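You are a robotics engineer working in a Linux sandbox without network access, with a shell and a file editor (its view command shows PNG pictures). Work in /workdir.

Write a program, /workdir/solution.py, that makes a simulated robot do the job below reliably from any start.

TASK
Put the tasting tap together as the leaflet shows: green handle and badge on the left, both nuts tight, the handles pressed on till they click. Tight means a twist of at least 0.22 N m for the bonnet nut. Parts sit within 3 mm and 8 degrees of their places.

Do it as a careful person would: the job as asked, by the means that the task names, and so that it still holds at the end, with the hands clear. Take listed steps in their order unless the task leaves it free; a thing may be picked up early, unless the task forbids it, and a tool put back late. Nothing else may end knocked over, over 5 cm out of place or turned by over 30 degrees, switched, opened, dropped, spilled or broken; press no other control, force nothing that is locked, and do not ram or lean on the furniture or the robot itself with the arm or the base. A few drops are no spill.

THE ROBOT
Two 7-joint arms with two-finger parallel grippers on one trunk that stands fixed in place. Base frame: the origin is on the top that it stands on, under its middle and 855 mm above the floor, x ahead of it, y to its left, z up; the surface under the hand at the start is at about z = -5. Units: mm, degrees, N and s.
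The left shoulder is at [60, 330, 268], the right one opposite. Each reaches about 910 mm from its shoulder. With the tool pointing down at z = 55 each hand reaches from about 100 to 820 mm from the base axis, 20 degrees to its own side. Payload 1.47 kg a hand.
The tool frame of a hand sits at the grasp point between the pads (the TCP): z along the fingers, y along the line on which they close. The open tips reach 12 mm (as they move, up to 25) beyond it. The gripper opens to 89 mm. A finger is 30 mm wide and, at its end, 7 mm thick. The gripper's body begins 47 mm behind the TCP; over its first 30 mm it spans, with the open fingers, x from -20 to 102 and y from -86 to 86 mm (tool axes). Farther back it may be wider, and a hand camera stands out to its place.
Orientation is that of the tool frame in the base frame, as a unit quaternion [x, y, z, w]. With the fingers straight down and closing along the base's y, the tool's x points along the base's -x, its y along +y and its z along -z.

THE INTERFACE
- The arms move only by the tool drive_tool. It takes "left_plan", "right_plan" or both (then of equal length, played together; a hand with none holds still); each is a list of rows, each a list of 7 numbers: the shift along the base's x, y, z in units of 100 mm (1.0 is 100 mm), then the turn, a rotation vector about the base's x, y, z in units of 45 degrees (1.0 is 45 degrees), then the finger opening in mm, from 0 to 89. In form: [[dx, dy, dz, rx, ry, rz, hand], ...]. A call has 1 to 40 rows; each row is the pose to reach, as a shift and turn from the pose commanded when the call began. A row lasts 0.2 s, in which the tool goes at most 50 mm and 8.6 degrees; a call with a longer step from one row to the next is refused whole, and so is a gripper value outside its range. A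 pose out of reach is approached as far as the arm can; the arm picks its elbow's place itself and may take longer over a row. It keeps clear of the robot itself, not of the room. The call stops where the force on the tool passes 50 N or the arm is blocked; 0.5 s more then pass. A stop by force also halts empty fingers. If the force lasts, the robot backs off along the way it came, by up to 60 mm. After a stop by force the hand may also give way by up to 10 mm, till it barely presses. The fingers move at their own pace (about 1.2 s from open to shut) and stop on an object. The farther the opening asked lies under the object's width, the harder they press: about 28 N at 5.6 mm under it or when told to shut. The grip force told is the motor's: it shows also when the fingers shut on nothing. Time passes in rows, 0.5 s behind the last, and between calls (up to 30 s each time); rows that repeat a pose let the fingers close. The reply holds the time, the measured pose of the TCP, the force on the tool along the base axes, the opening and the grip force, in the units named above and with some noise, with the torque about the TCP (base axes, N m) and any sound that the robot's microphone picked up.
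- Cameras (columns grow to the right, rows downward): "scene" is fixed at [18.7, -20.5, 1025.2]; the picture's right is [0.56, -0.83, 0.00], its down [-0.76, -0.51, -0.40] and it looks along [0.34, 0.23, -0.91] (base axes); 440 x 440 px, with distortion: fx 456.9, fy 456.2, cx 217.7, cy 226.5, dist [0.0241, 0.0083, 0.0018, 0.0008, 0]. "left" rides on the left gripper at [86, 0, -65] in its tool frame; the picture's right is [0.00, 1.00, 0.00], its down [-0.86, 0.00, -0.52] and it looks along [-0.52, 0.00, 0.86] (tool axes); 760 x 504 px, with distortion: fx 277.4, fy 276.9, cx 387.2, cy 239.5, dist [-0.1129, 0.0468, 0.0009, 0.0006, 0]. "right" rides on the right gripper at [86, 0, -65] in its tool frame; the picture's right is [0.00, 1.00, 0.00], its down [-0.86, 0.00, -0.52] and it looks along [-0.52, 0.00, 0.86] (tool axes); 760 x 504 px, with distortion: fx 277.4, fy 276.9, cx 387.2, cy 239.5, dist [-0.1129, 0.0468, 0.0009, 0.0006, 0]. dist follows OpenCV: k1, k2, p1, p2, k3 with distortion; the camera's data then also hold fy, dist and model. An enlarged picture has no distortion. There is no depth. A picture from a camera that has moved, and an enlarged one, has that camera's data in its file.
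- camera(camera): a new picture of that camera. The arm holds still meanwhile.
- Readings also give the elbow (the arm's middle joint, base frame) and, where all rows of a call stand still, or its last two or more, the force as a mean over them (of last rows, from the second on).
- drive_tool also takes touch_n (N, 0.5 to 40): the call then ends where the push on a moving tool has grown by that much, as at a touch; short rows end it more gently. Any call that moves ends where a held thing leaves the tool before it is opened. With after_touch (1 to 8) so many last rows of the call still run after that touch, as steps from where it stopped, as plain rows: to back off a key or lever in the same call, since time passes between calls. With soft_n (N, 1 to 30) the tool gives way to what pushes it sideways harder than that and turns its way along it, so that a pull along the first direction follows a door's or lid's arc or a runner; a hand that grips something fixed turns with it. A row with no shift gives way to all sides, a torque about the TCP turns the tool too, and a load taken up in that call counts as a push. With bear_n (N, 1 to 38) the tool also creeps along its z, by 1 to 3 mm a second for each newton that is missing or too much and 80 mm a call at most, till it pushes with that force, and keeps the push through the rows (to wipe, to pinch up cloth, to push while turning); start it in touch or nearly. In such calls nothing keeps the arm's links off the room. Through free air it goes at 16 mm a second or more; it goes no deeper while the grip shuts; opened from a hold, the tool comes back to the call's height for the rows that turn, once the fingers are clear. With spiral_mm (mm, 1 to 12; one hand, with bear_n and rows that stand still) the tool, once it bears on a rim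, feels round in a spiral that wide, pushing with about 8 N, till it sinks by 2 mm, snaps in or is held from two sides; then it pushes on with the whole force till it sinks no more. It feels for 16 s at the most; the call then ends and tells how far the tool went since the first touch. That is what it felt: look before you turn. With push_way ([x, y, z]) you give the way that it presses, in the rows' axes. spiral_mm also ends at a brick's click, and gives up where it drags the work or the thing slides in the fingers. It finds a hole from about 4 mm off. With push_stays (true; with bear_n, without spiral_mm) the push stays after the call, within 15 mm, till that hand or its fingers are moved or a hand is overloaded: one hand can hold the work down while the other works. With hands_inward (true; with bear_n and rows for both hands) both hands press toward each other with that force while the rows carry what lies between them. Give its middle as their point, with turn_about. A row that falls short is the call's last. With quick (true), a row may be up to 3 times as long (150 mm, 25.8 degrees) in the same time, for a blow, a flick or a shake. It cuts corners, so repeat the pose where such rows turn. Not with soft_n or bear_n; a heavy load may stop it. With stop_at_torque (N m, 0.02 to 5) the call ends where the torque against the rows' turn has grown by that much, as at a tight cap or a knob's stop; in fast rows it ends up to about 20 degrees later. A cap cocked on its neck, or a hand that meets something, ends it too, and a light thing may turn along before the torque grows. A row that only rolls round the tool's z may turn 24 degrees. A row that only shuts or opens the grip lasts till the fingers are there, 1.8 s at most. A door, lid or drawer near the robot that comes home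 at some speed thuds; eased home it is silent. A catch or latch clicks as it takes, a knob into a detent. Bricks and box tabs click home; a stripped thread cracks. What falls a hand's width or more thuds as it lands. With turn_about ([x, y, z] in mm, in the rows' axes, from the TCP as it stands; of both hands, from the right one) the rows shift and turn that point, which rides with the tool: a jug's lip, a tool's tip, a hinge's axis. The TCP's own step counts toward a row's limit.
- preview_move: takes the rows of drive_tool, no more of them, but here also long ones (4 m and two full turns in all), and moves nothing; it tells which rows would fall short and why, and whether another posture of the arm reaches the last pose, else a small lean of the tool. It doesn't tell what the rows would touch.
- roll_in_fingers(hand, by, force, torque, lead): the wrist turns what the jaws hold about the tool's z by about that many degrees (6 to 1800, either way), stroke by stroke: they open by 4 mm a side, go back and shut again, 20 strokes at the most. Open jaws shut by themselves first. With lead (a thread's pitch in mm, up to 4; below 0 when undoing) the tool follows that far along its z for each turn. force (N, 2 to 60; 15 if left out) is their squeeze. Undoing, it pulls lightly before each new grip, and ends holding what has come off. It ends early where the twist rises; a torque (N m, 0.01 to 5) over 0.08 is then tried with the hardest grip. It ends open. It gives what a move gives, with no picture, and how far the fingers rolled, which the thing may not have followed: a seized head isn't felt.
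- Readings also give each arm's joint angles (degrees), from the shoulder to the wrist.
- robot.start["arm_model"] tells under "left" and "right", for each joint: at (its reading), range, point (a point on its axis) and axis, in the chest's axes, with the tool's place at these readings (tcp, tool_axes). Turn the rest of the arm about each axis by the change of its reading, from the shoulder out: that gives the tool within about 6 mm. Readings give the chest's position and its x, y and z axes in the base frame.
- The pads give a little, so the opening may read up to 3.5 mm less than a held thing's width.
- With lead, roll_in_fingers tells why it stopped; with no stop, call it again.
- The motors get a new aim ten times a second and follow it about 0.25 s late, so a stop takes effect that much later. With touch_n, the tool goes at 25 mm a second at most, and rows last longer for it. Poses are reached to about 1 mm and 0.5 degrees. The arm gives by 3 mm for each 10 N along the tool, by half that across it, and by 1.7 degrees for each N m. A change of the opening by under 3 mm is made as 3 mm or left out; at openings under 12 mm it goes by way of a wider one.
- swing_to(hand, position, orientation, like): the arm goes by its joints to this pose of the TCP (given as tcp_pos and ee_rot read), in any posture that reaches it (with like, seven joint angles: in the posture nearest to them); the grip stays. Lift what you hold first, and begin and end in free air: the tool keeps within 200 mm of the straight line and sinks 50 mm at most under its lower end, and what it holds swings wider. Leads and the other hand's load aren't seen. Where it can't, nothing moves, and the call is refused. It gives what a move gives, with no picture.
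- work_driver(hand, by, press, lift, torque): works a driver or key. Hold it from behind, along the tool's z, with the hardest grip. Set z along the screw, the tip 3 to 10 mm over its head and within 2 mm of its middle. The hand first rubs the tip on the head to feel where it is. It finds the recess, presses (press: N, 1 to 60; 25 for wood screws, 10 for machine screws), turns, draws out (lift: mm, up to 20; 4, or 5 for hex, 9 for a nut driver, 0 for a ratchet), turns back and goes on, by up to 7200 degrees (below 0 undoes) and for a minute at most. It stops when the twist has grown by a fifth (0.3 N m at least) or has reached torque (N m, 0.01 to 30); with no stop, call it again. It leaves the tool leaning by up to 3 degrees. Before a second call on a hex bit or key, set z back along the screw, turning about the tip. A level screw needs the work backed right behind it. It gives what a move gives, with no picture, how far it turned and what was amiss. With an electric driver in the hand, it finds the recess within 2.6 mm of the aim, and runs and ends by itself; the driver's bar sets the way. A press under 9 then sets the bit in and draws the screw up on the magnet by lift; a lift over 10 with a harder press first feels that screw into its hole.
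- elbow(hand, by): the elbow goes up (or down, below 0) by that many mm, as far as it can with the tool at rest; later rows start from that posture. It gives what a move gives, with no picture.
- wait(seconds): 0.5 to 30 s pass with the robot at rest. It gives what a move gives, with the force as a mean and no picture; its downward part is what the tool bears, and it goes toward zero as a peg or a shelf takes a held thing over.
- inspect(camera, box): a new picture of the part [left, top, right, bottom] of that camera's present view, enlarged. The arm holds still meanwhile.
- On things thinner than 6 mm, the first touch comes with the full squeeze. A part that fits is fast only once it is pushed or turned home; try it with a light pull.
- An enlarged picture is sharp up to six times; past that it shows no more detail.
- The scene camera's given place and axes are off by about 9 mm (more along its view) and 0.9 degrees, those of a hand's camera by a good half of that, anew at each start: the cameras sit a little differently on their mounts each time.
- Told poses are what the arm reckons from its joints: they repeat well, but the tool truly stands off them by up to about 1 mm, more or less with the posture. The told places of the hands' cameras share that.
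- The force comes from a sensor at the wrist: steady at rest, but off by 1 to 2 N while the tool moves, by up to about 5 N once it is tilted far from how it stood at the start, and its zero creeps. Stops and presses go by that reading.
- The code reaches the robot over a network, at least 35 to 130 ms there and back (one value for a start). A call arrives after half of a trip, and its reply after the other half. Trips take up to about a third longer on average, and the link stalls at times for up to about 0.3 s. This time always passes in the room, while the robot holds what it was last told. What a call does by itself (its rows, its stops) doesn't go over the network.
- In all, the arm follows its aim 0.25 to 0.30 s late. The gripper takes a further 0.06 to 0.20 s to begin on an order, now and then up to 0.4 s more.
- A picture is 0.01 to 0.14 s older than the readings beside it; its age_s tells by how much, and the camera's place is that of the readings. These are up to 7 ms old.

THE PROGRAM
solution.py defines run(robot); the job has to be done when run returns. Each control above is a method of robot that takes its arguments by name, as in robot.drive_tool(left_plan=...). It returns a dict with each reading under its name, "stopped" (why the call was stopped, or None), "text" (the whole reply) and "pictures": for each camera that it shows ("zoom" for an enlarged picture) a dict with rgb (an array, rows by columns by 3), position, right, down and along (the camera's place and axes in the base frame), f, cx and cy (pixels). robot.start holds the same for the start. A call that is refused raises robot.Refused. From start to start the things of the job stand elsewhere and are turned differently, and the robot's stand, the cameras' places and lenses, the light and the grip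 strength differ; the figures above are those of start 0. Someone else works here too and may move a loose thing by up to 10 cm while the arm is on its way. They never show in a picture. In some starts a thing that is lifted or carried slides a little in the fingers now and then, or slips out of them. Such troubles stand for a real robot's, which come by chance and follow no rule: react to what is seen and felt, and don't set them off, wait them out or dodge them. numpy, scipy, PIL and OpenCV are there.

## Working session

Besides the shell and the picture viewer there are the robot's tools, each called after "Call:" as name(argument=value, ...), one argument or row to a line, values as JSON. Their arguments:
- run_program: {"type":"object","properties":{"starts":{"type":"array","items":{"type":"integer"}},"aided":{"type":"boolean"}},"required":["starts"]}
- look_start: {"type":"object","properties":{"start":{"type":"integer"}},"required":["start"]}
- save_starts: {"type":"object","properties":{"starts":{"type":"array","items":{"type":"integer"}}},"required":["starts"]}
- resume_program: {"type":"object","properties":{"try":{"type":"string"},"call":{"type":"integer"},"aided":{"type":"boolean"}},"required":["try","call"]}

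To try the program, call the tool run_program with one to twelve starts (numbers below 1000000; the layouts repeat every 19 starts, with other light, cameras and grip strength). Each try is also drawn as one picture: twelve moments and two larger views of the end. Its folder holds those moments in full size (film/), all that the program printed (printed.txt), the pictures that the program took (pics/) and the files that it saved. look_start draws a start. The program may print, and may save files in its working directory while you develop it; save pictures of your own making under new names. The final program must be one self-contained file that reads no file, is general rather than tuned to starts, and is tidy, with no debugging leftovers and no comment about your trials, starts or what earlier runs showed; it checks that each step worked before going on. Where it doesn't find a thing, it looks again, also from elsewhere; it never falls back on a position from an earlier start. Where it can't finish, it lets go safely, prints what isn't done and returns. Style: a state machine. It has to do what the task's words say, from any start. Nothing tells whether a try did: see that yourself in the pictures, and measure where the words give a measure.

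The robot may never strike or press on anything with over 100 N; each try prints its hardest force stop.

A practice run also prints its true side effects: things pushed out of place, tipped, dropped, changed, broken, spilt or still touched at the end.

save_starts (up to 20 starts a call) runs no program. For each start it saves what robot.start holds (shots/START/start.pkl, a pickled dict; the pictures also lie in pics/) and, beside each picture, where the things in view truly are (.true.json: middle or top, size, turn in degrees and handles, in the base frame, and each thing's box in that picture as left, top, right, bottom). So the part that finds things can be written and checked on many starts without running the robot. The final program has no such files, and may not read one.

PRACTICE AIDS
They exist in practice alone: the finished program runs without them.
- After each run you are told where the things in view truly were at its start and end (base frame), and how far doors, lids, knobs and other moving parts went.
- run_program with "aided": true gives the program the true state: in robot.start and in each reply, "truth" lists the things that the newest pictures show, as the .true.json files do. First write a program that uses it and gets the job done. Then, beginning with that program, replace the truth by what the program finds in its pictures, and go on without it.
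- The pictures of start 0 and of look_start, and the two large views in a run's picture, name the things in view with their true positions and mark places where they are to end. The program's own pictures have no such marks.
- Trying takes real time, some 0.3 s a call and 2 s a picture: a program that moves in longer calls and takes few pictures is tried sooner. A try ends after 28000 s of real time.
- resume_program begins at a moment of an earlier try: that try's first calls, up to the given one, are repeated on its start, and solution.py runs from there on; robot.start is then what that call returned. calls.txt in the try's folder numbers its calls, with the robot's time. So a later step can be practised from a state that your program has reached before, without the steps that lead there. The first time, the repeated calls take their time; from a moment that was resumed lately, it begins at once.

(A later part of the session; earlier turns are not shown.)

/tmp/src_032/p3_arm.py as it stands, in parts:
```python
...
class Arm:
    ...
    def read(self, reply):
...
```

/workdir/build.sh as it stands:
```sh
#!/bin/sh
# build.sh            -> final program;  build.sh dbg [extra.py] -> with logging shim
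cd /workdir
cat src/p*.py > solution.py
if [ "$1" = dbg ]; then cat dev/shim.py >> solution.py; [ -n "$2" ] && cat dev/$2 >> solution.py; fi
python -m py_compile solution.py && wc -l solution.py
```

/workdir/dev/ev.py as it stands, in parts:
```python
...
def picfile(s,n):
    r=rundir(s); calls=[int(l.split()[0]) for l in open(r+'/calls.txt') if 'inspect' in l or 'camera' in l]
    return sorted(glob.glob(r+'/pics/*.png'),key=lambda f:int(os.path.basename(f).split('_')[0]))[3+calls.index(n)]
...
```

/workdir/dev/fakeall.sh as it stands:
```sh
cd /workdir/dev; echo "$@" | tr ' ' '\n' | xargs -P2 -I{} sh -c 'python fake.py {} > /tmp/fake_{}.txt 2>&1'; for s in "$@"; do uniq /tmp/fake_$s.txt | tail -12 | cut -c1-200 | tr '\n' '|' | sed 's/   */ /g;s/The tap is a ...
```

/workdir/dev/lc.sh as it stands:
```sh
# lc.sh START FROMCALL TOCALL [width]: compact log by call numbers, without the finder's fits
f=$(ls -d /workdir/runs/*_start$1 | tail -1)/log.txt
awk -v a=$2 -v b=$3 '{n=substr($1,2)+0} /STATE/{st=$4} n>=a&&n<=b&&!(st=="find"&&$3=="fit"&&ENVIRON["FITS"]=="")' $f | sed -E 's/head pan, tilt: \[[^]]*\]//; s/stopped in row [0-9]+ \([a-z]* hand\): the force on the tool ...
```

```bash
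cd /workdir && cat /tmp/bash_jobs.1000/56ff7629e89a/stdout | tail -16 | cut -c1-260; cat /tmp/bash_jobs.1000/56ff7629e89a/stderr | tail -5; (nohup python dev/rb.py run > /tmp/rb_run.log 2>&1 &) ; ./build.sh dbg; rm -rf /tmp/src_033; cp -r src /tmp/src_033; sh dev/fakeall.sh 3
```

```text
BADGE_green find n 368 cpu 2.9 ok 122 [0.45 0.47 0.66] off 12 [8_:09:780 A0.76 14, 0_:24:511 A0.67 16, 0_:28:478 H0.66 12] false 37 [0_:28:582 A0.60, 0_:28:716 A0.58, 0_:28:811 A0.58] miss 53 [8_:01:828, 8_:01:859, 8_:03:759]
BADGE_green grasp n 87 cpu 3.1 ok 83 [0.55 0.68 0.8 ] off 2 [0_:28:485 H0.59 13, 0_:28:494 H0.54 14] false 2 [0_:24:759 A0.51, 0_:24:753 A0.49] miss 0 []
BADGE_white find n 363 cpu 2.4 ok 142 [0.59 0.67 0.75] off 15 [0_:37:920 A0.89 10, 8_:13:1484 A0.89 9, 0_:32:804 A0.81 8] false 25 [0_:32:1164 A0.72, 0_:30:924 A0.69, 0_:30:835 A0.65] miss 9 [8_:09:1022, 8_:13:1372, 8_:18:991]
BADGE_white grasp n 72 cpu 3.5 ok 64 [0.59 0.69 0.85] off 1 [0_:28:1043 R0.96 11] false 4 [0_:30:873 A0.70, 0_:30:929 A0.63, 0_:30:861 A0.62] miss 1 [8_:13:1491]
GRID find n 122 cpu 4.5 ok 52 [0.46 0.53 0.74] off 20 [8_:00:182 A0.84 11, 0_:30:116 A0.70 11, 0_:30:174 A0.70 14] false 10 [8_:03:309 A0.71, 8_:09:148 A0.68, 8_:13:221 A0.54] miss 17 [8_:03:118, 8_:03:121, 8_:03:288]
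GRID grasp n 82 cpu 3.3 ok 74 [0.53 0.67 0.76] off 7 [8_:13:420 A0.69 4, 8_:09:124 A0.68 12, 8_:09:130 A0.67 11] false 0 [] miss 1 [8_:13:233]
HANDLE_green find n 175 cpu 1.4 ok 87 [0.46 0.54 0.75] off 0 [] false 0 [] miss 32 [8_:01:1380, 8_:03:985, 8_:03:1080]
HANDLE_green grasp n 38 cpu 1.2 ok 38 [0.7  0.73 0.81] off 0 [] false 0 [] miss 0 []
HANDLE_white find n 248 cpu 1.1 ok 43 [0.59 0.76 0.85] off 0 [] false 0 [] miss 18 [8_:03:1083, 8_:03:1221, 8_:03:1222]
HANDLE_white grasp n 6 cpu 0.2 ok 4 [0.83 0.84 0.85] off 0 [] false 0 [] miss 0 []
LEVER find n 632 cpu 1.5 ok 111 [0.48 0.54 0.7 ] off 9 [8_:09:553 A0.74 21, 0_:28:237 A0.60 8, 8_:01:545 R0.57 14] false 93 [0_:28:248 R0.74, 0_:37:212 R0.70, 8_:13:612 R0.69] miss 35 [8_:01:368, 8_:01:370, 8_:01:405]
LEVER grasp n 84 cpu 0.8 ok 67 [0.46 0.64 0.75] off 11 [0_:37:467 R0.79 6, 0_:37:461 A0.77 6, 0_:28:330 A0.76 11] false 0 [] miss 0 []
NUT find n 81 cpu 3.1 ok 80 [0.58 0.78 0.84] off 1 [0_:30:251 A0.62 9] false 0 [] miss 0 []
NUT grasp n 40 cpu 1.0 ok 40 [0.77 0.83 0.88] off 0 [] false 0 [] miss 0 []
RING find n 101 cpu 0.3 ok 84 [0.63 0.73 0.82] off 0 [] false 7 [8_:03:114 A0.59, 8_:13:321 A0.57, 8_:13:243 A0.57] miss 4 [8_:03:135, 8_:03:136, 8_:13:184]
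RING grasp n 40 cpu 0.1 ok 40 [0.86 0.89 0.93] off 0 [] false 0 [] miss 0 []

real	43m44.836s
user	78m26.812s
sys	7m22.478s
1906 solution.py
3: OK| robot 666 s, cpu 43 s, calls 429|
```

Call:
run_program(
  starts=[139,141,145,146,147,149,150,151,178,216,254],
)

```text
start 139: the program ran to its end; ended at 891 s after 468 calls; force stops 0; side effects: none; picture: runs/033_start139/film.png
truly, at the start (base frame, mm): drip grid middle [425.0, 315.0, 23.0], turned -81.0 degrees; tap lever middle [317.0, 353.0, 46.0], turned -81.0 degrees; seal ring middle [233.0, 340.0, 23.0], turned -81.0 degrees; tap badge middle [501.0, -159.0, 40.0], turned -81.0 degrees; tap lever middle [331.0, 264.0, 46.0], turned -81.0 degrees; seal ring middle [248.0, 251.0, 23.0], turned -81.0 degrees; tap badge middle [487.0, -75.0, 40.0], turned -81.0 degrees; bonnet nut middle [326.0, -108.0, 18.0], turned -168.0 degrees; tap handle middle [402.0, -175.0, 50.0], turned -81.0 degrees; bonnet nut middle [361.0, -262.0, 18.0], turned 126.0 degrees; tap handle middle [389.0, -91.0, 50.0], turned -81.0 degrees; tap tower middle [371.0, 78.0, 110.0], turned -81.0 degrees; crown cap middle [570.0, -359.0, 272.0], turned -43.0 degrees; crown cap middle [474.0, -382.0, 272.0], turned -67.0 degrees; blue work board middle [367.0, 77.0, 17.0], turned -81.0 degrees; tap leaflet middle [611.0, 284.0, 132.0], turned -83.0 degrees
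truly, at the end (base frame, mm): drip grid middle [317.0, 70.0, 35.0], turned -81.0 degrees; tap lever middle [333.0, 131.0, 206.0], turned -141.0 degrees; seal ring middle [351.0, 16.0, 203.0], turned -6.0 degrees; tap badge middle [426.0, 114.0, 230.0], turned -81.0 degrees; tap lever middle [351.0, 16.0, 206.0], turned -156.0 degrees; seal ring middle [333.0, 131.0, 203.0], turned -54.0 degrees; tap badge middle [435.0, 61.0, 230.0], turned -81.0 degrees; bonnet nut middle [333.0, 131.0, 200.0], turned 172.0 degrees; tap handle middle [333.0, 131.0, 267.0], turned -96.0 degrees; bonnet nut middle [351.0, 16.0, 200.0], turned -161.0 degrees; tap handle middle [351.0, 16.0, 267.0], turned -81.0 degrees; crown cap middle [474.0, -382.0, 272.0], turned -67.0 degrees; crown cap middle [570.0, -359.0, 272.0], turned -43.0 degrees; crown cap middle [524.0, -510.0, 272.0], turned -89.0 degrees; crown cap middle [611.0, -474.0, 272.0], turned -103.0 degrees; crown cap middle [685.0, -412.0, 272.0], turned -69.0 degrees
truly, parts that move: right curtain slides from 0 (shut) to 806 (open) mm: 644.6 at the start, 644.6 to 644.6 on the way, 644.6 at the end; ring pull turns from 0 (shut) to 85 (open) degrees: -0 at the start, -0 to -0 on the way, -0 at the end
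The tap is assembled.

start 141: the program ran to its end; ended at 960 s after 507 calls; force stops 0; side effects: none; picture: runs/033_start141/film.png
truly, at the start (base frame, mm): drip grid middle [514.0, 245.0, 16.0], turned -96.0 degrees; tap lever middle [419.0, 309.0, 39.0], turned -96.0 degrees; seal ring middle [335.0, 318.0, 16.0], turned -96.0 degrees; tap badge middle [467.0, -233.0, 33.0], turned -96.0 degrees; tap lever middle [411.0, 220.0, 39.0], turned -96.0 degrees; seal ring middle [326.0, 228.0, 16.0], turned -96.0 degrees; tap badge middle [475.0, -148.0, 33.0], turned -96.0 degrees; bonnet nut middle [299.0, -125.0, 11.0], turned 69.0 degrees; tap handle middle [392.0, -244.0, 13.0], turned 89.0 degrees; bonnet nut middle [296.0, -237.0, 11.0], turned -18.0 degrees; tap handle middle [408.0, -141.0, 13.0], turned 111.0 degrees; tap tower middle [402.0, 30.0, 103.0], turned -96.0 degrees; blue work board middle [397.0, 30.0, 10.0], turned -96.0 degrees; crown cap middle [482.0, -443.0, 266.0], turned -58.0 degrees; beer bottle middle [384.0, -442.0, 130.0], turned -82.0 degrees; beer bottle middle [482.0, -443.0, 130.0], turned -58.0 degrees
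truly, at the end (base frame, mm): drip grid middle [347.0, 34.0, 28.0], turned -96.0 degrees; tap lever middle [377.0, 90.0, 199.0], turned -155.0 degrees; seal ring middle [367.0, -25.0, 196.0], turned 166.0 degrees; tap badge middle [464.0, 50.0, 223.0], turned -96.0 degrees; tap lever middle [366.0, -26.0, 199.0], turned -111.0 degrees; seal ring middle [377.0, 90.0, 196.0], turned -82.0 degrees; tap badge middle [459.0, -4.0, 223.0], turned -96.0 degrees; bonnet nut middle [378.0, 90.0, 193.0], turned 36.0 degrees; tap handle middle [377.0, 90.0, 260.0], turned -128.0 degrees; bonnet nut middle [366.0, -26.0, 193.0], turned -53.0 degrees; tap handle middle [366.0, -26.0, 260.0], turned -84.0 degrees; crown cap middle [384.0, -442.0, 266.0], turned -82.0 degrees; crown cap middle [482.0, -443.0, 266.0], turned -58.0 degrees; crown cap middle [399.0, -578.0, 266.0], turned -104.0 degrees; crown cap middle [493.0, -565.0, 266.0], turned -118.0 degrees; beer bottle middle [384.0, -442.0, 130.0], turned -82.0 degrees
truly, parts that move: right curtain slides from 0 (shut) to 806 (open) mm: 644.6 at the start, 644.6 to 644.6 on the way, 644.6 at the end; ring pull turns from 0 (shut) to 85 (open) degrees: -0 at the start, -0 to -0 on the way, -0 at the end
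The tap is assembled.

start 145: the program ran to its end; ended at 973 s after 537 calls; force stops 0; side effects: none; picture: runs/033_start145/film.png
truly, at the start (base frame, mm): drip grid middle [456.0, 252.0, 16.0], turned -97.0 degrees; tap lever middle [364.0, 319.0, 38.0], turned -97.0 degrees; seal ring middle [279.0, 330.0, 16.0], turned -97.0 degrees; tap badge middle [397.0, -224.0, 33.0], turned -97.0 degrees; tap lever middle [353.0, 230.0, 38.0], turned -97.0 degrees; seal ring middle [268.0, 240.0, 16.0], turned -97.0 degrees; tap badge middle [408.0, -140.0, 33.0], turned -97.0 degrees; bonnet nut middle [214.0, -116.0, 11.0], turned -97.0 degrees; tap handle middle [298.0, -212.0, 43.0], turned -97.0 degrees; bonnet nut middle [263.0, -304.0, 7.0], turned 61.0 degrees; tap handle middle [308.0, -127.0, 43.0], turned -97.0 degrees; tap tower middle [339.0, 40.0, 103.0], turned -97.0 degrees; crown cap middle [408.0, -435.0, 265.0], turned -59.0 degrees; crown cap middle [310.0, -431.0, 265.0], turned -83.0 degrees; blue work board middle [334.0, 41.0, 9.0], turned -97.0 degrees; beer bottle middle [408.0, -435.0, 129.0], turned -59.0 degrees
truly, at the end (base frame, mm): drip grid middle [284.0, 46.0, 28.0], turned -97.0 degrees; seal ring middle [303.0, -14.0, 196.0], turned -67.0 degrees; tap badge middle [402.0, 59.0, 223.0], turned -97.0 degrees; tap lever middle [303.0, -14.0, 198.0], turned -172.0 degrees; tap badge middle [395.0, 6.0, 223.0], turned -97.0 degrees; bonnet nut middle [317.0, 101.0, 193.0], turned -41.0 degrees; tap handle middle [316.0, 101.0, 260.0], turned -112.0 degrees; bonnet nut middle [302.0, -14.0, 193.0], turned -29.0 degrees; tap handle middle [303.0, -14.0, 260.0], turned -73.0 degrees; crown cap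 middle [310.0, -431.0, 265.0], turned -83.0 degrees; crown cap middle [408.0, -435.0, 265.0], turned -59.0 degrees; beer bottle middle [310.0, -431.0, 129.0], turned -83.0 degrees; beer bottle middle [408.0, -435.0, 129.0], turned -59.0 degrees; tap tower middle [339.0, 40.0, 103.0], turned -97.0 degrees; tap leaflet middle [627.0, 188.0, 124.0], turned -99.0 degrees; right curtain middle [226.0, 662.0, 351.0], slid to 644.6 (shut 0.0, open 806.0)
truly, parts that move: right curtain slides from 0 (shut) to 806 (open) mm: 644.6 at the start, 644.6 to 644.6 on the way, 644.6 at the end; ring pull turns from 0 (shut) to 85 (open) degrees: -0 at the start, -0 to -0 on the way, -0 at the end
GRASP: the drip grid is no longer where it was
CARRY: the right arm stopped on its way (stopped (right hand): the held thing left the tool; the commanded pose is now the measured one)
CHECK: the white handle isn't on its seat
The tap is assembled.

start 146: the program ran to its end; ended at 431 s after 281 calls; force stops 0; side effects: none; picture: runs/033_start146/film.png
truly, at the start (base frame, mm): drip grid middle [517.0, 141.0, 17.0], turned -105.0 degrees; tap lever middle [435.0, 220.0, 39.0], turned -105.0 degrees; seal ring middle [352.0, 242.0, 17.0], turned -105.0 degrees; tap badge middle [394.0, -322.0, 34.0], turned -105.0 degrees; tap lever middle [411.0, 133.0, 39.0], turned -105.0 degrees; seal ring middle [329.0, 155.0, 17.0], turned -105.0 degrees; tap badge middle [415.0, -240.0, 34.0], turned -105.0 degrees; bonnet nut middle [227.0, -190.0, 12.0], turned -105.0 degrees; tap handle middle [297.0, -297.0, 44.0], turned -105.0 degrees; bonnet nut middle [227.0, -276.0, 12.0], turned -128.0 degrees; tap handle middle [319.0, -215.0, 44.0], turned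 -105.0 degrees; tap tower middle [372.0, -53.0, 104.0], turned -105.0 degrees; crown cap middle [279.0, -515.0, 266.0], turned -91.0 degrees; crown cap middle [375.0, -533.0, 266.0], turned -67.0 degrees; blue work board middle [367.0, -52.0, 10.0], turned -105.0 degrees; tap leaflet middle [686.0, 54.0, 125.0], turned -105.0 degrees
truly, at the end (base frame, mm): drip grid middle [320.0, -39.0, 29.0], turned -105.0 degrees; tap lever middle [359.0, 11.0, 199.0], turned -150.0 degrees; seal ring middle [366.0, 73.0, 5.0], turned 125.0 degrees; tap badge middle [394.0, -322.0, 34.0], turned -105.0 degrees; tap lever middle [328.0, -101.0, 199.0], turned -105.0 degrees; seal ring middle [359.0, 11.0, 197.0], turned -179.0 degrees; tap badge middle [415.0, -240.0, 34.0], turned -105.0 degrees; bonnet nut middle [227.0, -190.0, 12.0], turned -105.0 degrees; tap handle middle [297.0, -297.0, 44.0], turned -105.0 degrees; bonnet nut middle [227.0, -276.0, 12.0], turned -128.0 degrees; tap handle middle [319.0, -215.0, 44.0], turned -105.0 degrees; crown cap middle [279.0, -515.0, 266.0], turned -91.0 degrees; crown cap middle [375.0, -533.0, 266.0], turned -67.0 degrees; crown cap middle [271.0, -652.0, 266.0], turned -113.0 degrees; crown cap middle [366.0, -655.0, 266.0], turned -127.0 degrees; crown cap middle [459.0, -628.0, 266.0], turned -93.0 degrees
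truly, parts that move: right curtain slides from 0 (shut) to 806 (open) mm: 644.6 at the start, 644.6 to 644.6 on the way, 644.6 at the end; ring pull turns from 0 (shut) to 85 (open) degrees: -0 at the start, -0 to -0 on the way, -0 at the end
CARRY: the left arm stopped on its way (stopped (left hand): the held thing left the tool; the commanded pose is now the measured one)
CHECK: the left seal ring isn't on its seat
INSERT: the right seal ring isn't seen in the fingers
INSERT: the right seal ring isn't seen in the fingers
CARRY: the right seal ring isn't seen in the fingers
CARRY: the right seal ring isn't seen in the fingers
SET_DOWN: there is no place to put the right seal ring down
CARRY: the right seal ring isn't seen in the fingers
CARRY: the right seal ring isn't seen in the fingers
CARRY: the right seal ring isn't seen in the fingers
SET_DOWN: there is no place to put the right seal ring down
CARRY: the right seal ring isn't seen in the fingers
CARRY: the right seal ring isn't seen in the fingers
CARRY: the right seal ring isn't seen in the fingers
SET_DOWN: there is no place to put the right seal ring down
SET_DOWN: there is no place to put the right seal ring down
SET_DOWN: there is no place to put the right seal ring down
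SET_DOWN: there is no place to put the right seal ring down
SET_DOWN: there is no place to put the right seal ring down
Not done: right seal ring, left bonnet nut, right bonnet nut, green badge, white badge, green handle, white handle

start 147: the program ran to its end; ended at 864 s after 469 calls; force stops 0; side effects: none; picture: runs/033_start147/film.png
truly, at the start (base frame, mm): drip grid middle [487.0, 173.0, 22.0], turned -102.0 degrees; tap lever middle [400.0, 247.0, 45.0], turned -102.0 degrees; seal ring middle [317.0, 265.0, 22.0], turned -102.0 degrees; tap badge middle [390.0, -297.0, 40.0], turned -102.0 degrees; tap lever middle [382.0, 159.0, 45.0], turned -102.0 degrees; seal ring middle [298.0, 176.0, 22.0], turned -102.0 degrees; tap badge middle [407.0, -214.0, 40.0], turned -102.0 degrees; bonnet nut middle [247.0, -187.0, 17.0], turned 138.0 degrees; tap handle middle [292.0, -277.0, 49.0], turned -102.0 degrees; bonnet nut middle [224.0, -297.0, 17.0], turned -102.0 degrees; tap handle middle [309.0, -193.0, 49.0], turned -102.0 degrees; tap tower middle [353.0, -29.0, 109.0], turned -102.0 degrees; crown cap middle [286.0, -496.0, 272.0], turned -88.0 degrees; crown cap middle [383.0, -508.0, 272.0], turned -64.0 degrees; blue work board middle [348.0, -28.0, 16.0], turned -102.0 degrees; tap leaflet middle [653.0, 96.0, 131.0], turned -100.0 degrees
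truly, at the end (base frame, mm): drip grid middle [299.0, -18.0, 34.0], turned -102.0 degrees; tap badge middle [417.0, -15.0, 230.0], turned -102.0 degrees; tap lever middle [312.0, -80.0, 205.0], turned -162.0 degrees; seal ring middle [313.0, -80.0, 202.0], turned -89.0 degrees; tap badge middle [407.0, -68.0, 230.0], turned -102.0 degrees; bonnet nut middle [335.0, 34.0, 199.0], turned -158.0 degrees; tap handle middle [335.0, 34.0, 267.0], turned -117.0 degrees; bonnet nut middle [312.0, -80.0, 199.0], turned -153.0 degrees; tap handle middle [312.0, -80.0, 267.0], turned -87.0 degrees; crown cap middle [286.0, -496.0, 272.0], turned -88.0 degrees; crown cap middle [383.0, -508.0, 272.0], turned -64.0 degrees; crown cap middle [287.0, -633.0, 272.0], turned -110.0 degrees; crown cap middle [382.0, -630.0, 272.0], turned -124.0 degrees; crown cap middle [473.0, -598.0, 272.0], turned -90.0 degrees; ring pull middle [166.0, -524.0, 162.0], turned to -0.0 degrees (shut 0.0, open 85.0); beer bottle middle [286.0, -496.0, 136.0], turned -88.0 degrees
truly, parts that move: right curtain slides from 0 (shut) to 806 (open) mm: 644.6 at the start, 644.6 to 644.6 on the way, 644.6 at the end; ring pull turns from 0 (shut) to 85 (open) degrees: -0 at the start, -0 to -0 on the way, -0 at the end
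The tap is assembled.

start 149: the program ran to its end; ended at 917 s after 491 calls; force stops 0; side effects: none; picture: runs/033_start149/film.png
truly, at the start (base frame, mm): drip grid middle [434.0, 287.0, 17.0], turned -92.0 degrees; tap lever middle [336.0, 345.0, 39.0], turned -92.0 degrees; seal ring middle [251.0, 348.0, 17.0], turned -92.0 degrees; tap badge middle [417.0, -193.0, 34.0], turned -92.0 degrees; tap lever middle [332.0, 255.0, 39.0], turned -92.0 degrees; seal ring middle [248.0, 258.0, 17.0], turned -92.0 degrees; tap badge middle [420.0, -108.0, 34.0], turned -92.0 degrees; bonnet nut middle [209.0, -92.0, 12.0], turned 175.0 degrees; tap handle middle [317.0, -190.0, 44.0], turned -92.0 degrees; bonnet nut middle [222.0, -186.0, 12.0], turned -92.0 degrees; tap handle middle [320.0, -105.0, 44.0], turned -92.0 degrees; tap tower middle [336.0, 65.0, 104.0], turned -92.0 degrees; crown cap middle [348.0, -407.0, 266.0], turned -78.0 degrees; crown cap middle [446.0, -402.0, 266.0], turned -54.0 degrees; blue work board middle [331.0, 65.0, 10.0], turned -92.0 degrees; tap leaflet middle [610.0, 215.0, 125.0], turned -94.0 degrees
truly, at the end (base frame, mm): drip grid middle [282.0, 66.0, 29.0], turned -92.0 degrees; tap lever middle [307.0, 123.0, 199.0], turned -136.0 degrees; seal ring middle [307.0, 123.0, 197.0], turned -92.0 degrees; tap badge middle [396.0, 89.0, 224.0], turned -92.0 degrees; tap lever middle [304.0, 7.0, 199.0], turned -168.0 degrees; seal ring middle [304.0, 8.0, 197.0], turned -78.0 degrees; tap badge middle [395.0, 35.0, 224.0], turned -92.0 degrees; bonnet nut middle [304.0, 8.0, 194.0], turned 98.0 degrees; tap handle middle [307.0, 123.0, 261.0], turned -107.0 degrees; bonnet nut middle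 [308.0, 124.0, 194.0], turned 14.0 degrees; tap handle middle [304.0, 7.0, 261.0], turned -92.0 degrees; crown cap middle [348.0, -407.0, 266.0], turned -78.0 degrees; crown cap middle [446.0, -402.0, 266.0], turned -54.0 degrees; crown cap middle [372.0, -542.0, 266.0], turned -100.0 degrees; crown cap middle [465.0, -523.0, 266.0], turned -114.0 degrees; crown cap middle [550.0, -476.0, 266.0], turned -80.0 degrees
truly, parts that move: right curtain slides from 0 (shut) to 806 (open) mm: 644.6 at the start, 644.6 to 644.6 on the way, 644.6 at the end; ring pull turns from 0 (shut) to 85 (open) degrees: -0 at the start, -0 to -0 on the way, -0 at the end
GRASP: the left bonnet nut is no longer where it was
The tap is assembled.

start 150: the program ran to its end; ended at 974 s after 496 calls; force stops 0; side effects: none; picture: runs/033_start150/film.png
truly, at the start (base frame, mm): drip grid middle [441.0, 311.0, 19.0], turned -85.0 degrees; tap lever middle [336.0, 356.0, 41.0], turned -85.0 degrees; seal ring middle [252.0, 348.0, 19.0], turned -85.0 degrees; tap badge middle [486.0, -167.0, 36.0], turned -85.0 degrees; tap lever middle [345.0, 267.0, 41.0], turned -85.0 degrees; seal ring middle [260.0, 259.0, 19.0], turned -85.0 degrees; tap badge middle [478.0, -83.0, 36.0], turned -85.0 degrees; bonnet nut middle [283.0, -101.0, 14.0], turned -85.0 degrees; tap handle middle [381.0, -195.0, 15.0], turned -18.0 degrees; bonnet nut middle [298.0, -261.0, 14.0], turned 5.0 degrees; tap handle middle [378.0, -92.0, 46.0], turned -85.0 degrees; tap tower middle [372.0, 78.0, 106.0], turned -85.0 degrees; crown cap middle [444.0, -388.0, 268.0], turned -71.0 degrees; crown cap middle [541.0, -371.0, 268.0], turned -47.0 degrees; blue work board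 middle [367.0, 78.0, 12.0], turned -85.0 degrees; tap leaflet middle [631.0, 210.0, 127.0], turned -85.0 degrees
truly, at the end (base frame, mm): drip grid middle [318.0, 73.0, 31.0], turned -85.0 degrees; tap lever middle [337.0, 133.0, 201.0], turned -145.0 degrees; seal ring middle [337.0, 133.0, 199.0], turned -70.0 degrees; tap badge middle [430.0, 110.0, 226.0], turned -85.0 degrees; tap lever middle [348.0, 18.0, 201.0], turned -145.0 degrees; seal ring middle [348.0, 18.0, 199.0], turned -55.0 degrees; tap badge middle [435.0, 57.0, 226.0], turned -85.0 degrees; bonnet nut middle [337.0, 133.0, 196.0], turned -90.0 degrees; tap handle middle [337.0, 133.0, 263.0], turned -86.0 degrees; bonnet nut middle [348.0, 18.0, 196.0], turned 72.0 degrees; tap handle middle [348.0, 18.0, 263.0], turned -85.0 degrees; beer bottle middle [444.0, -388.0, 132.0], turned -71.0 degrees; beer bottle middle [541.0, -371.0, 132.0], turned -47.0 degrees; tap tower middle [372.0, 78.0, 106.0], turned -85.0 degrees; right curtain middle [129.0, 662.0, 354.0], slid to 644.6 (shut 0.0, open 806.0); wheat beer can middle [338.0, -450.0, 78.0], turned -97.0 degrees
truly, parts that move: right curtain slides from 0 (shut) to 806 (open) mm: 644.6 at the start, 644.6 to 644.6 on the way, 644.6 at the end; ring pull turns from 0 (shut) to 85 (open) degrees: -0 at the start, -0 to -0 on the way, -0 at the end
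CARRY: the left bonnet nut isn't seen in the fingers
The tap is assembled.

start 151: the program ran to its end; ended at 884 s after 480 calls; force stops 0; side effects: none; picture: runs/033_start151/film.png
truly, at the start (base frame, mm): drip grid middle [389.0, 407.0, 22.0], turned -79.0 degrees; tap lever middle [280.0, 441.0, 45.0], turned -79.0 degrees; tap badge middle [482.0, -64.0, 40.0], turned -79.0 degrees; tap lever middle [297.0, 353.0, 45.0], turned -79.0 degrees; seal ring middle [214.0, 337.0, 22.0], turned -79.0 degrees; tap badge middle [465.0, 19.0, 40.0], turned -79.0 degrees; bonnet nut middle [311.0, -13.0, 17.0], turned -8.0 degrees; tap handle middle [471.0, -136.0, 19.0], turned -136.0 degrees; bonnet nut middle [338.0, -175.0, 17.0], turned 63.0 degrees; tap handle middle [367.0, 0.0, 49.0], turned -79.0 degrees; tap leaflet middle [558.0, 400.0, 131.0], turned -79.0 degrees; crown cap middle [558.0, -261.0, 272.0], turned -41.0 degrees; crown cap middle [464.0, -288.0, 272.0], turned -65.0 degrees; tap tower middle [344.0, 169.0, 109.0], turned -79.0 degrees; beer bottle middle [558.0, -261.0, 136.0], turned -41.0 degrees; beer bottle middle [464.0, -288.0, 136.0], turned -65.0 degrees
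truly, at the end (base frame, mm): drip grid middle [290.0, 157.0, 34.0], turned -79.0 degrees; tap lever middle [303.0, 220.0, 205.0], turned -79.0 degrees; seal ring middle [326.0, 106.0, 202.0], turned -66.0 degrees; tap badge middle [398.0, 206.0, 230.0], turned -79.0 degrees; tap lever middle [326.0, 106.0, 205.0], turned -78.0 degrees; tap badge middle [408.0, 153.0, 230.0], turned -79.0 degrees; bonnet nut middle [303.0, 220.0, 199.0], turned 50.0 degrees; tap handle middle [303.0, 220.0, 267.0], turned -30.0 degrees; bonnet nut middle [326.0, 106.0, 199.0], turned 134.0 degrees; tap handle middle [326.0, 106.0, 267.0], turned -79.0 degrees; ring pull middle [364.0, -360.0, 162.0], turned to -0.0 degrees (shut 0.0, open 85.0); beer bottle middle [464.0, -288.0, 136.0], turned -65.0 degrees; beer bottle middle [558.0, -261.0, 136.0], turned -41.0 degrees; tap leaflet middle [558.0, 400.0, 131.0], turned -79.0 degrees; tap tower middle [344.0, 169.0, 109.0], turned -79.0 degrees; right curtain middle [42.0, 724.0, 357.0], slid to 644.6 (shut 0.0, open 806.0)
truly, parts that move: ring pull turns from 0 (shut) to 85 (open) degrees: -0 at the start, -0 to -0 on the way, -0 at the end; right curtain slides from 0 (shut) to 806 (open) mm: 644.6 at the start, 644.6 to 644.6 on the way, 644.6 at the end
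The tap is assembled.

start 178: the simulator could not run this start; take another

start 216: the program ran to its end; ended at 965 s after 500 calls; force stops 0; side effects: none; picture: runs/033_start216/film.png
truly, at the start (base frame, mm): drip grid middle [381.0, 452.0, 17.0], turned -81.0 degrees; tap lever middle [273.0, 490.0, 39.0], turned -81.0 degrees; seal ring middle [189.0, 476.0, 17.0], turned -81.0 degrees; tap badge middle [458.0, -22.0, 34.0], turned -81.0 degrees; tap lever middle [288.0, 401.0, 39.0], turned -81.0 degrees; seal ring middle [204.0, 387.0, 17.0], turned -81.0 degrees; tap badge middle [444.0, 62.0, 34.0], turned -81.0 degrees; bonnet nut middle [273.0, 60.0, 12.0], turned 39.0 degrees; tap handle middle [357.0, -61.0, 13.0], turned 62.0 degrees; bonnet nut middle [295.0, -94.0, 12.0], turned -84.0 degrees; tap handle middle [370.0, 75.0, 13.0], turned 45.0 degrees; crown cap middle [482.0, -373.0, 266.0], turned -89.0 degrees; crown cap middle [433.0, -245.0, 266.0], turned -67.0 degrees; crown cap middle [570.0, -336.0, 266.0], turned -103.0 degrees; crown cap middle [528.0, -221.0, 266.0], turned -43.0 degrees; ring pull middle [330.0, -314.0, 156.0], turned to -0.0 degrees (shut 0.0, open 85.0)
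truly, at the end (base frame, mm): drip grid middle [273.0, 206.0, 29.0], turned -81.0 degrees; seal ring middle [307.0, 154.0, 197.0], turned -49.0 degrees; tap badge middle [383.0, 250.0, 224.0], turned -81.0 degrees; tap lever middle [307.0, 153.0, 199.0], turned -96.0 degrees; seal ring middle [290.0, 268.0, 197.0], turned -79.0 degrees; tap badge middle [391.0, 197.0, 224.0], turned -81.0 degrees; bonnet nut middle [290.0, 268.0, 194.0], turned 22.0 degrees; tap handle middle [290.0, 268.0, 261.0], turned -48.0 degrees; bonnet nut middle [307.0, 153.0, 194.0], turned -13.0 degrees; tap handle middle [307.0, 153.0, 261.0], turned -123.0 degrees; crown cap middle [433.0, -245.0, 266.0], turned -67.0 degrees; crown cap middle [528.0, -221.0, 266.0], turned -43.0 degrees; crown cap middle [482.0, -373.0, 266.0], turned -89.0 degrees; crown cap middle [570.0, -336.0, 266.0], turned -103.0 degrees; crown cap middle [644.0, -274.0, 266.0], turned -69.0 degrees; ring pull middle [330.0, -314.0, 156.0], turned to -0.0 degrees (shut 0.0, open 85.0)
truly, parts that move: ring pull turns from 0 (shut) to 85 (open) degrees: -0 at the start, -0 to -0 on the way, -0 at the end; right curtain slides from 0 (shut) to 806 (open) mm: 644.6 at the start, 644.6 to 644.6 on the way, 644.6 at the end
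The tap is assembled.

start 254: the simulator could not run this start; take another
```

```bash
cd /workdir; grep -n -E 'TROUBLE' runs/033_start146/log.txt | head -5 | cut -c1-120; sh dev/lc.sh 146 170 262 150 | grep -v -E 'cpu|seen' | head -90
```

```text
171:[185 290s] TROUBLE carry left seal ring Trouble('the left arm stopped on its way (stopped (left hand): the held thin
185:[196 309s] TROUBLE check left seal ring Trouble("the left seal ring isn't on its seat")
255:[258 402s] TROUBLE insert right seal ring Trouble("the right seal ring isn't seen in the fingers")
268:[266 410s] TROUBLE insert right seal ring Trouble("the right seal ring isn't seen in the fingers")
275:[270 414s] TROUBLE carry right seal ring Trouble("the right seal ring isn't seen in the fingers")
[170] drive l (20.2,250.3,459.5 t0.2@97 x@90) w 38.7 
[171] swing l (-94.3,280.1,134.8 t0.1@-7 x@150) w 38.7 dq 3 
[172] drive l (-93.9,279.7,105.2 t0.2@-7 x@150) w 38.7 
[172] grasp left seal ring
[175] drive l (-95.0,279.9,70.5 t0.2@-7 x@150) w 38.7 T 
[178] drive l (-95.0,279.6,35.2 t0.2@38 x@150) w 38.7 T 
[179] drive l (-94.7,279.6,35.3 t0.1@-7 x@150) w 19.5 
[180] drive l (-94.7,279.6,35.3 t0.1@-7 x@150) w 19.5 
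[181] drive l (-95.3,279.9,69.9 t0.1@-7 x@150) w 19.5 
[182] drive l (-94.4,280.0,105.3 t0.1@-7 x@150) w 19.5 
[182] carry left seal ring
[184] fit RING (-94.7,280.3,81.2 t0.1@-49 x@-0) [0. -0.2 -0.4] e0.95 c1.00 s0.95
[184] fit RING (-94.7,280.3,81.2 t0.1@-72 x@0) [0. -0.2 -0.3] e0.95 c1.00 s0.95
[185] swing l (-29.1,163.2,209.5 t0.6@163 x@110) F [-0.5 -8. 6.9] w 17.6 dq 22 | stopped (left hand): the held thing left the tool
[185] TROUBLE carry left seal ring Trouble('the left arm stopped on its way (stopped (left hand): the held thing left the tool)')
[185] recover left seal ring
[186] drive l (-30.8,172.2,221.0 t0.3@-91 x@111) w 17.6 
[187] drive l (-31.3,172.6,280.7 t0.3@-90 x@111) w 17.6 
[188] drive l (-31.1,172.7,280.8 t0.1@-117 x@111) w 39.7 
[188] check left seal ring
[190] fit RING (-30.0,57.5,192.0 t0.0@0 x@0) [0. 0. 0.] e0.00 c0.00 s-0.30
[190] fit RING (-30.0,57.5,192.0 t0.0@0 x@0) [0. 0. 0.] e0.00 c0.00 s-0.30
[191] swing l (-30.1,58.0,332.5 t0.2@147 x@-170) w 39.7 dq 2 
[193] fit RING (-32.5,56.7,191.6 t0.6@-157 x@-0) [-2.5 -0.8 -0.4] e0.41 c0.00 s0.08
[193] fit RING (-37.7,56.1,205.8 t1.6@-171 x@-0) [-7.7 -1.4 13.8] e0.65 c0.00 s0.05
[194] swing l (-29.7,57.3,332.0 t0.1@43 x@70) w 39.7 dq 3 
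[196] fit RING (-30.5,58.8,192.1 t0.3@-76 x@-0) [-0.5 1.3 0.1] e0.41 c0.00 s0.10
[196] fit RING (-29.4,54.5,181.6 t0.7@155 x@0) [0.6 -3. -10.4] e0.58 c0.00 s0.21
[196] TROUBLE check left seal ring Trouble("the left seal ring isn't on its seat")
[196] recover left seal ring
[197] drive l (-30.0,57.2,346.9 t0.1@43 x@70) w 39.7 
[198] drive l (-29.9,57.7,406.8 t0.1@43 x@70) w 39.7 
[199] drive l (-29.9,57.6,406.9 t0.1@43 x@70) w 39.7 
[199] find left seal ring
[200] swing l (20.8,248.6,399.9 t0.1@-37 x@90) w 39.7 dq 1 
[205] approach left seal ring
[206] drive l (20.4,249.7,399.6 t0.1@-37 x@90) w 39.7 
[207] swing l (-94.5,190.2,254.7 t0.3@-75 x@105) w 39.7 dq 1 
[208] drive l (-94.7,190.2,105.3 t0.4@-49 x@105) w 39.7 
[208] grasp left seal ring
[211] drive l (-95.2,189.7,70.1 t0.3@-57 x@105) w 39.7 T 
[214] drive l (-94.7,190.5,35.1 t0.3@-57 x@105) w 39.7 T 
[215] drive l (-94.8,190.5,35.0 t0.3@-57 x@105) w 19.5 
[216] drive l (-94.8,190.5,35.0 t0.3@-57 x@105) w 19.5 
[217] drive l (-95.1,190.8,70.4 t0.3@-57 x@105) w 19.5 
[218] drive l (-95.1,190.8,105.4 t0.3@-57 x@105) w 19.5 
[218] carry left seal ring
[220] fit RING (-94.4,190.0,81.3 t0.2@-127 x@-0) [0.7 -0.7 -0.9] e0.90 c0.73 s0.87
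[220] fit RING (-94.3,189.9,81.2 t0.8@-158 x@0) [0.8 -0.8 -1.] e0.91 c0.73 s0.88
[221] swing l (-29.3,58.2,365.7 t0.6@-68 x@30) w 19.5 dq 2 
[222] drive l (-29.0,58.4,276.3 t0.5@-68 x@30) w 19.5 
[222] insert left seal ring
[224] fit COLLAR (-29.9,57.7,175.9 t0.0@0 x@0) [0.1 0.2 -0.1] e0.83 c0.77 s0.82
[225] fit RING (-30.1,57.6,251.9 t0.2@-50 x@0) [-0.3 -0. -0.2] e0.96 c0.53 s0.89
[225] fit RING (-30.5,57.3,251.5 t0.4@-1 x@0) [-0.7 -0.3 -0.6] e0.95 c0.53 s0.88
[225] fit RING (-30.6,57.3,251.4 t0.6@-2 x@0) [-0.8 -0.3 -0.7] e0.96 c0.53 s0.89
[226] drive l (-29.2,58.3,276.1 t0.5@-68 x@30) w 19.5 T 
[227] drive l (-28.8,57.8,216.9 t0.5@-68 x@30) F [-0.7 0.4 3.9] w 19.5 T 
[228] drive l (-29.0,58.4,214.7 t0.5@-82 x@30) w 33.9 
[229] drive l (-29.4,59.8,273.6 t0.2@157 x@30) w 33.9 
[229] check left seal ring
[231] fit RING (-29.2,57.8,191.3 t0.3@-86 x@0) [0.8 0.3 -0.7] e0.86 c0.82 s0.84
[231] fit RING (-29.2,57.7,191.2 t0.4@-82 x@0) [0.8 0.2 -0.8] e0.85 c0.82 s0.84
[231] find right seal ring
[232] swing l (20.1,249.0,400.0 t0.2@-37 x@90) w 33.9 dq 1 
[237] approach right seal ring
[238] drive l (19.9,250.0,399.9 t0.2@-37 x@90) w 38.7 
[239] swing l (-38.3,118.4,250.2 t19.9@88 x@90) w 38.7 dq 2 
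[240] drive l (-38.6,118.6,100.4 t19.9@88 x@90) w 38.7 
[240] grasp right seal ring
[243] drive l (-39.7,117.6,65.2 t19.8@89 x@89) w 38.7 T 
[246] drive l (-39.6,117.8,31.4 t19.9@89 x@89) F [-0.7 0.2 2.1] w 38.7 T 
[247] drive l (-38.7,119.2,32.9 t19.6@90 x@89) F [-0.1 0.4 3.9] w 16.6 | stopped in row 2 (left hand): the held thing left the tool
[248] drive l (-38.8,118.7,32.0 t19.6@90 x@89) w 19.2 
[249] drive l (-38.8,118.7,32.0 t19.6@90 x@89) w 19.2 
[250] drive l (-38.8,118.5,67.0 t19.6@90 x@89) w 19.2 
[251] drive l (-39.8,118.5,100.0 t19.6@90 x@89) w 19.2 
[251] carry right seal ring
[253] fit RING (-40.5,120.2,71.4 t0.4@-110 x@-1) [0.2 -0.3 3.7] e0.51 c0.00 s0.20
[253] fit RING (-40.0,118.5,68.7 t29.9@-90 x@-2) [0.8 -2.1 1.] e0.93 c0.00 s0.56
[254] drive l (-39.7,117.9,310.7 t20.1@90 x@89) w 19.2 
[255] swing l (-29.2,-58.6,280.7 t20.1@75 x@75) w 19.2 dq 4 
[255] insert right seal ring
[257] fit COLLAR (-30.1,-58.4,175.9 t0.0@0 x@0) [-0.1 -0.9 -0.1] e0.81 c0.83 s0.79
[258] fit RING (-29.4,-57.0,252.8 t0.2@23 x@-0) [0. -0.2 0.5] e0.26 c0.00 s-0.05
[258] fit RING (-30.0,-59.0,254.7 t0.1@63 x@-0) [-0.5 -2.2 2.4] e0.32 c0.00 s0.01
[258] fit RING (-27.2,-49.5,259.9 t6.3@-67 x@-1) [2.2 7.3 7.5] e0.41 c0.00 s0.07
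[258] recover right seal ring
[259] drive l (-30.1,-59.4,295.2 t20.1@75 x@75) w 19.2 
[260] drive l (-29.9,-59.1,354.6 t20.0@75 x@75) w 19.2 
```

```bash
cd /workdir && FITS=1 sh dev/lc.sh 146 233 246 150 | grep seen; cat > /tmp/v1.py <<'E'
exec(open('/workdir/dev/ev.py').read())
ims=[]
for s,n in [(146,220),(146,242),(146,245),(146,253),(146,258),(146,270)]:
    im=cv2.imread(picfile(s,n)); im=(255*(im/255.)**.7).astype(np.uint8); ims.append(cv2.resize(im,(480,318),interpolation=cv2.INTER_AREA))
cv2.imwrite('/tmp/a.png',np.vstack([np.hstack(ims[i:i+3]) for i in (0,3)]))
E
python /tmp/v1.py; sh dev/lc.sh 146 260 290 130 | grep -v -E 'cpu|seen|fit' | head -40
```

```text
[237] seen RING (-38.9,121.1,0.4 t0.5@-1 x@-0) R s0.86
[242] seen RING (-39.5,120.4,0.4 t0.3@-24 x@-1) R s0.94
[245] seen RING (-39.6,121.0,0.0 t0.2@-87 x@-1) R s0.94
[260] drive l (-29.9,-59.1,354.6 t20.0@75 x@75) w 19.2 
[260] carry right seal ring
[263] swing l (-26.3,-51.9,268.2 t42.2@76 x@71) w 19.2 dq 0 
[263] insert right seal ring
[266] recover right seal ring
[267] drive l (-27.0,-52.2,283.9 t42.1@76 x@71) w 19.2 
[268] drive l (-27.0,-51.8,343.6 t42.0@76 x@71) w 19.2 
[268] carry right seal ring
[270] recover right seal ring
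[271] drive l (-26.7,-51.9,359.1 t42.2@76 x@71) w 19.2 
[272] drive l (-26.8,-51.9,418.3 t42.0@76 x@71) w 19.2 
[272] carry right seal ring
[274] recover right seal ring
[274] set_down right seal ring
[274] TROUBLE set_down right seal ring Trouble('there is no place to put the right seal ring down')
[274] recover right seal ring
[274] carry right seal ring
[275] recover right seal ring
[275] carry right seal ring
[276] recover right seal ring
[276] carry right seal ring
[277] recover right seal ring
[277] set_down right seal ring
[277] TROUBLE set_down right seal ring Trouble('there is no place to put the right seal ring down')
[277] recover right seal ring
[277] carry right seal ring
[278] recover right seal ring
[278] carry right seal ring
[279] recover right seal ring
[279] carry right seal ring
[280] recover right seal ring
[280] set_down right seal ring
[280] TROUBLE set_down right seal ring Trouble('there is no place to put the right seal ring down')
[280] recover right seal ring
[280] set_down right seal ring
[280] TROUBLE set_down right seal ring Trouble('there is no place to put the right seal ring down')
[280] recover right seal ring
[280] set_down right seal ring
[280] TROUBLE set_down right seal ring Trouble('there is no place to put the right seal ring down')
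[280] recover right seal ring
```

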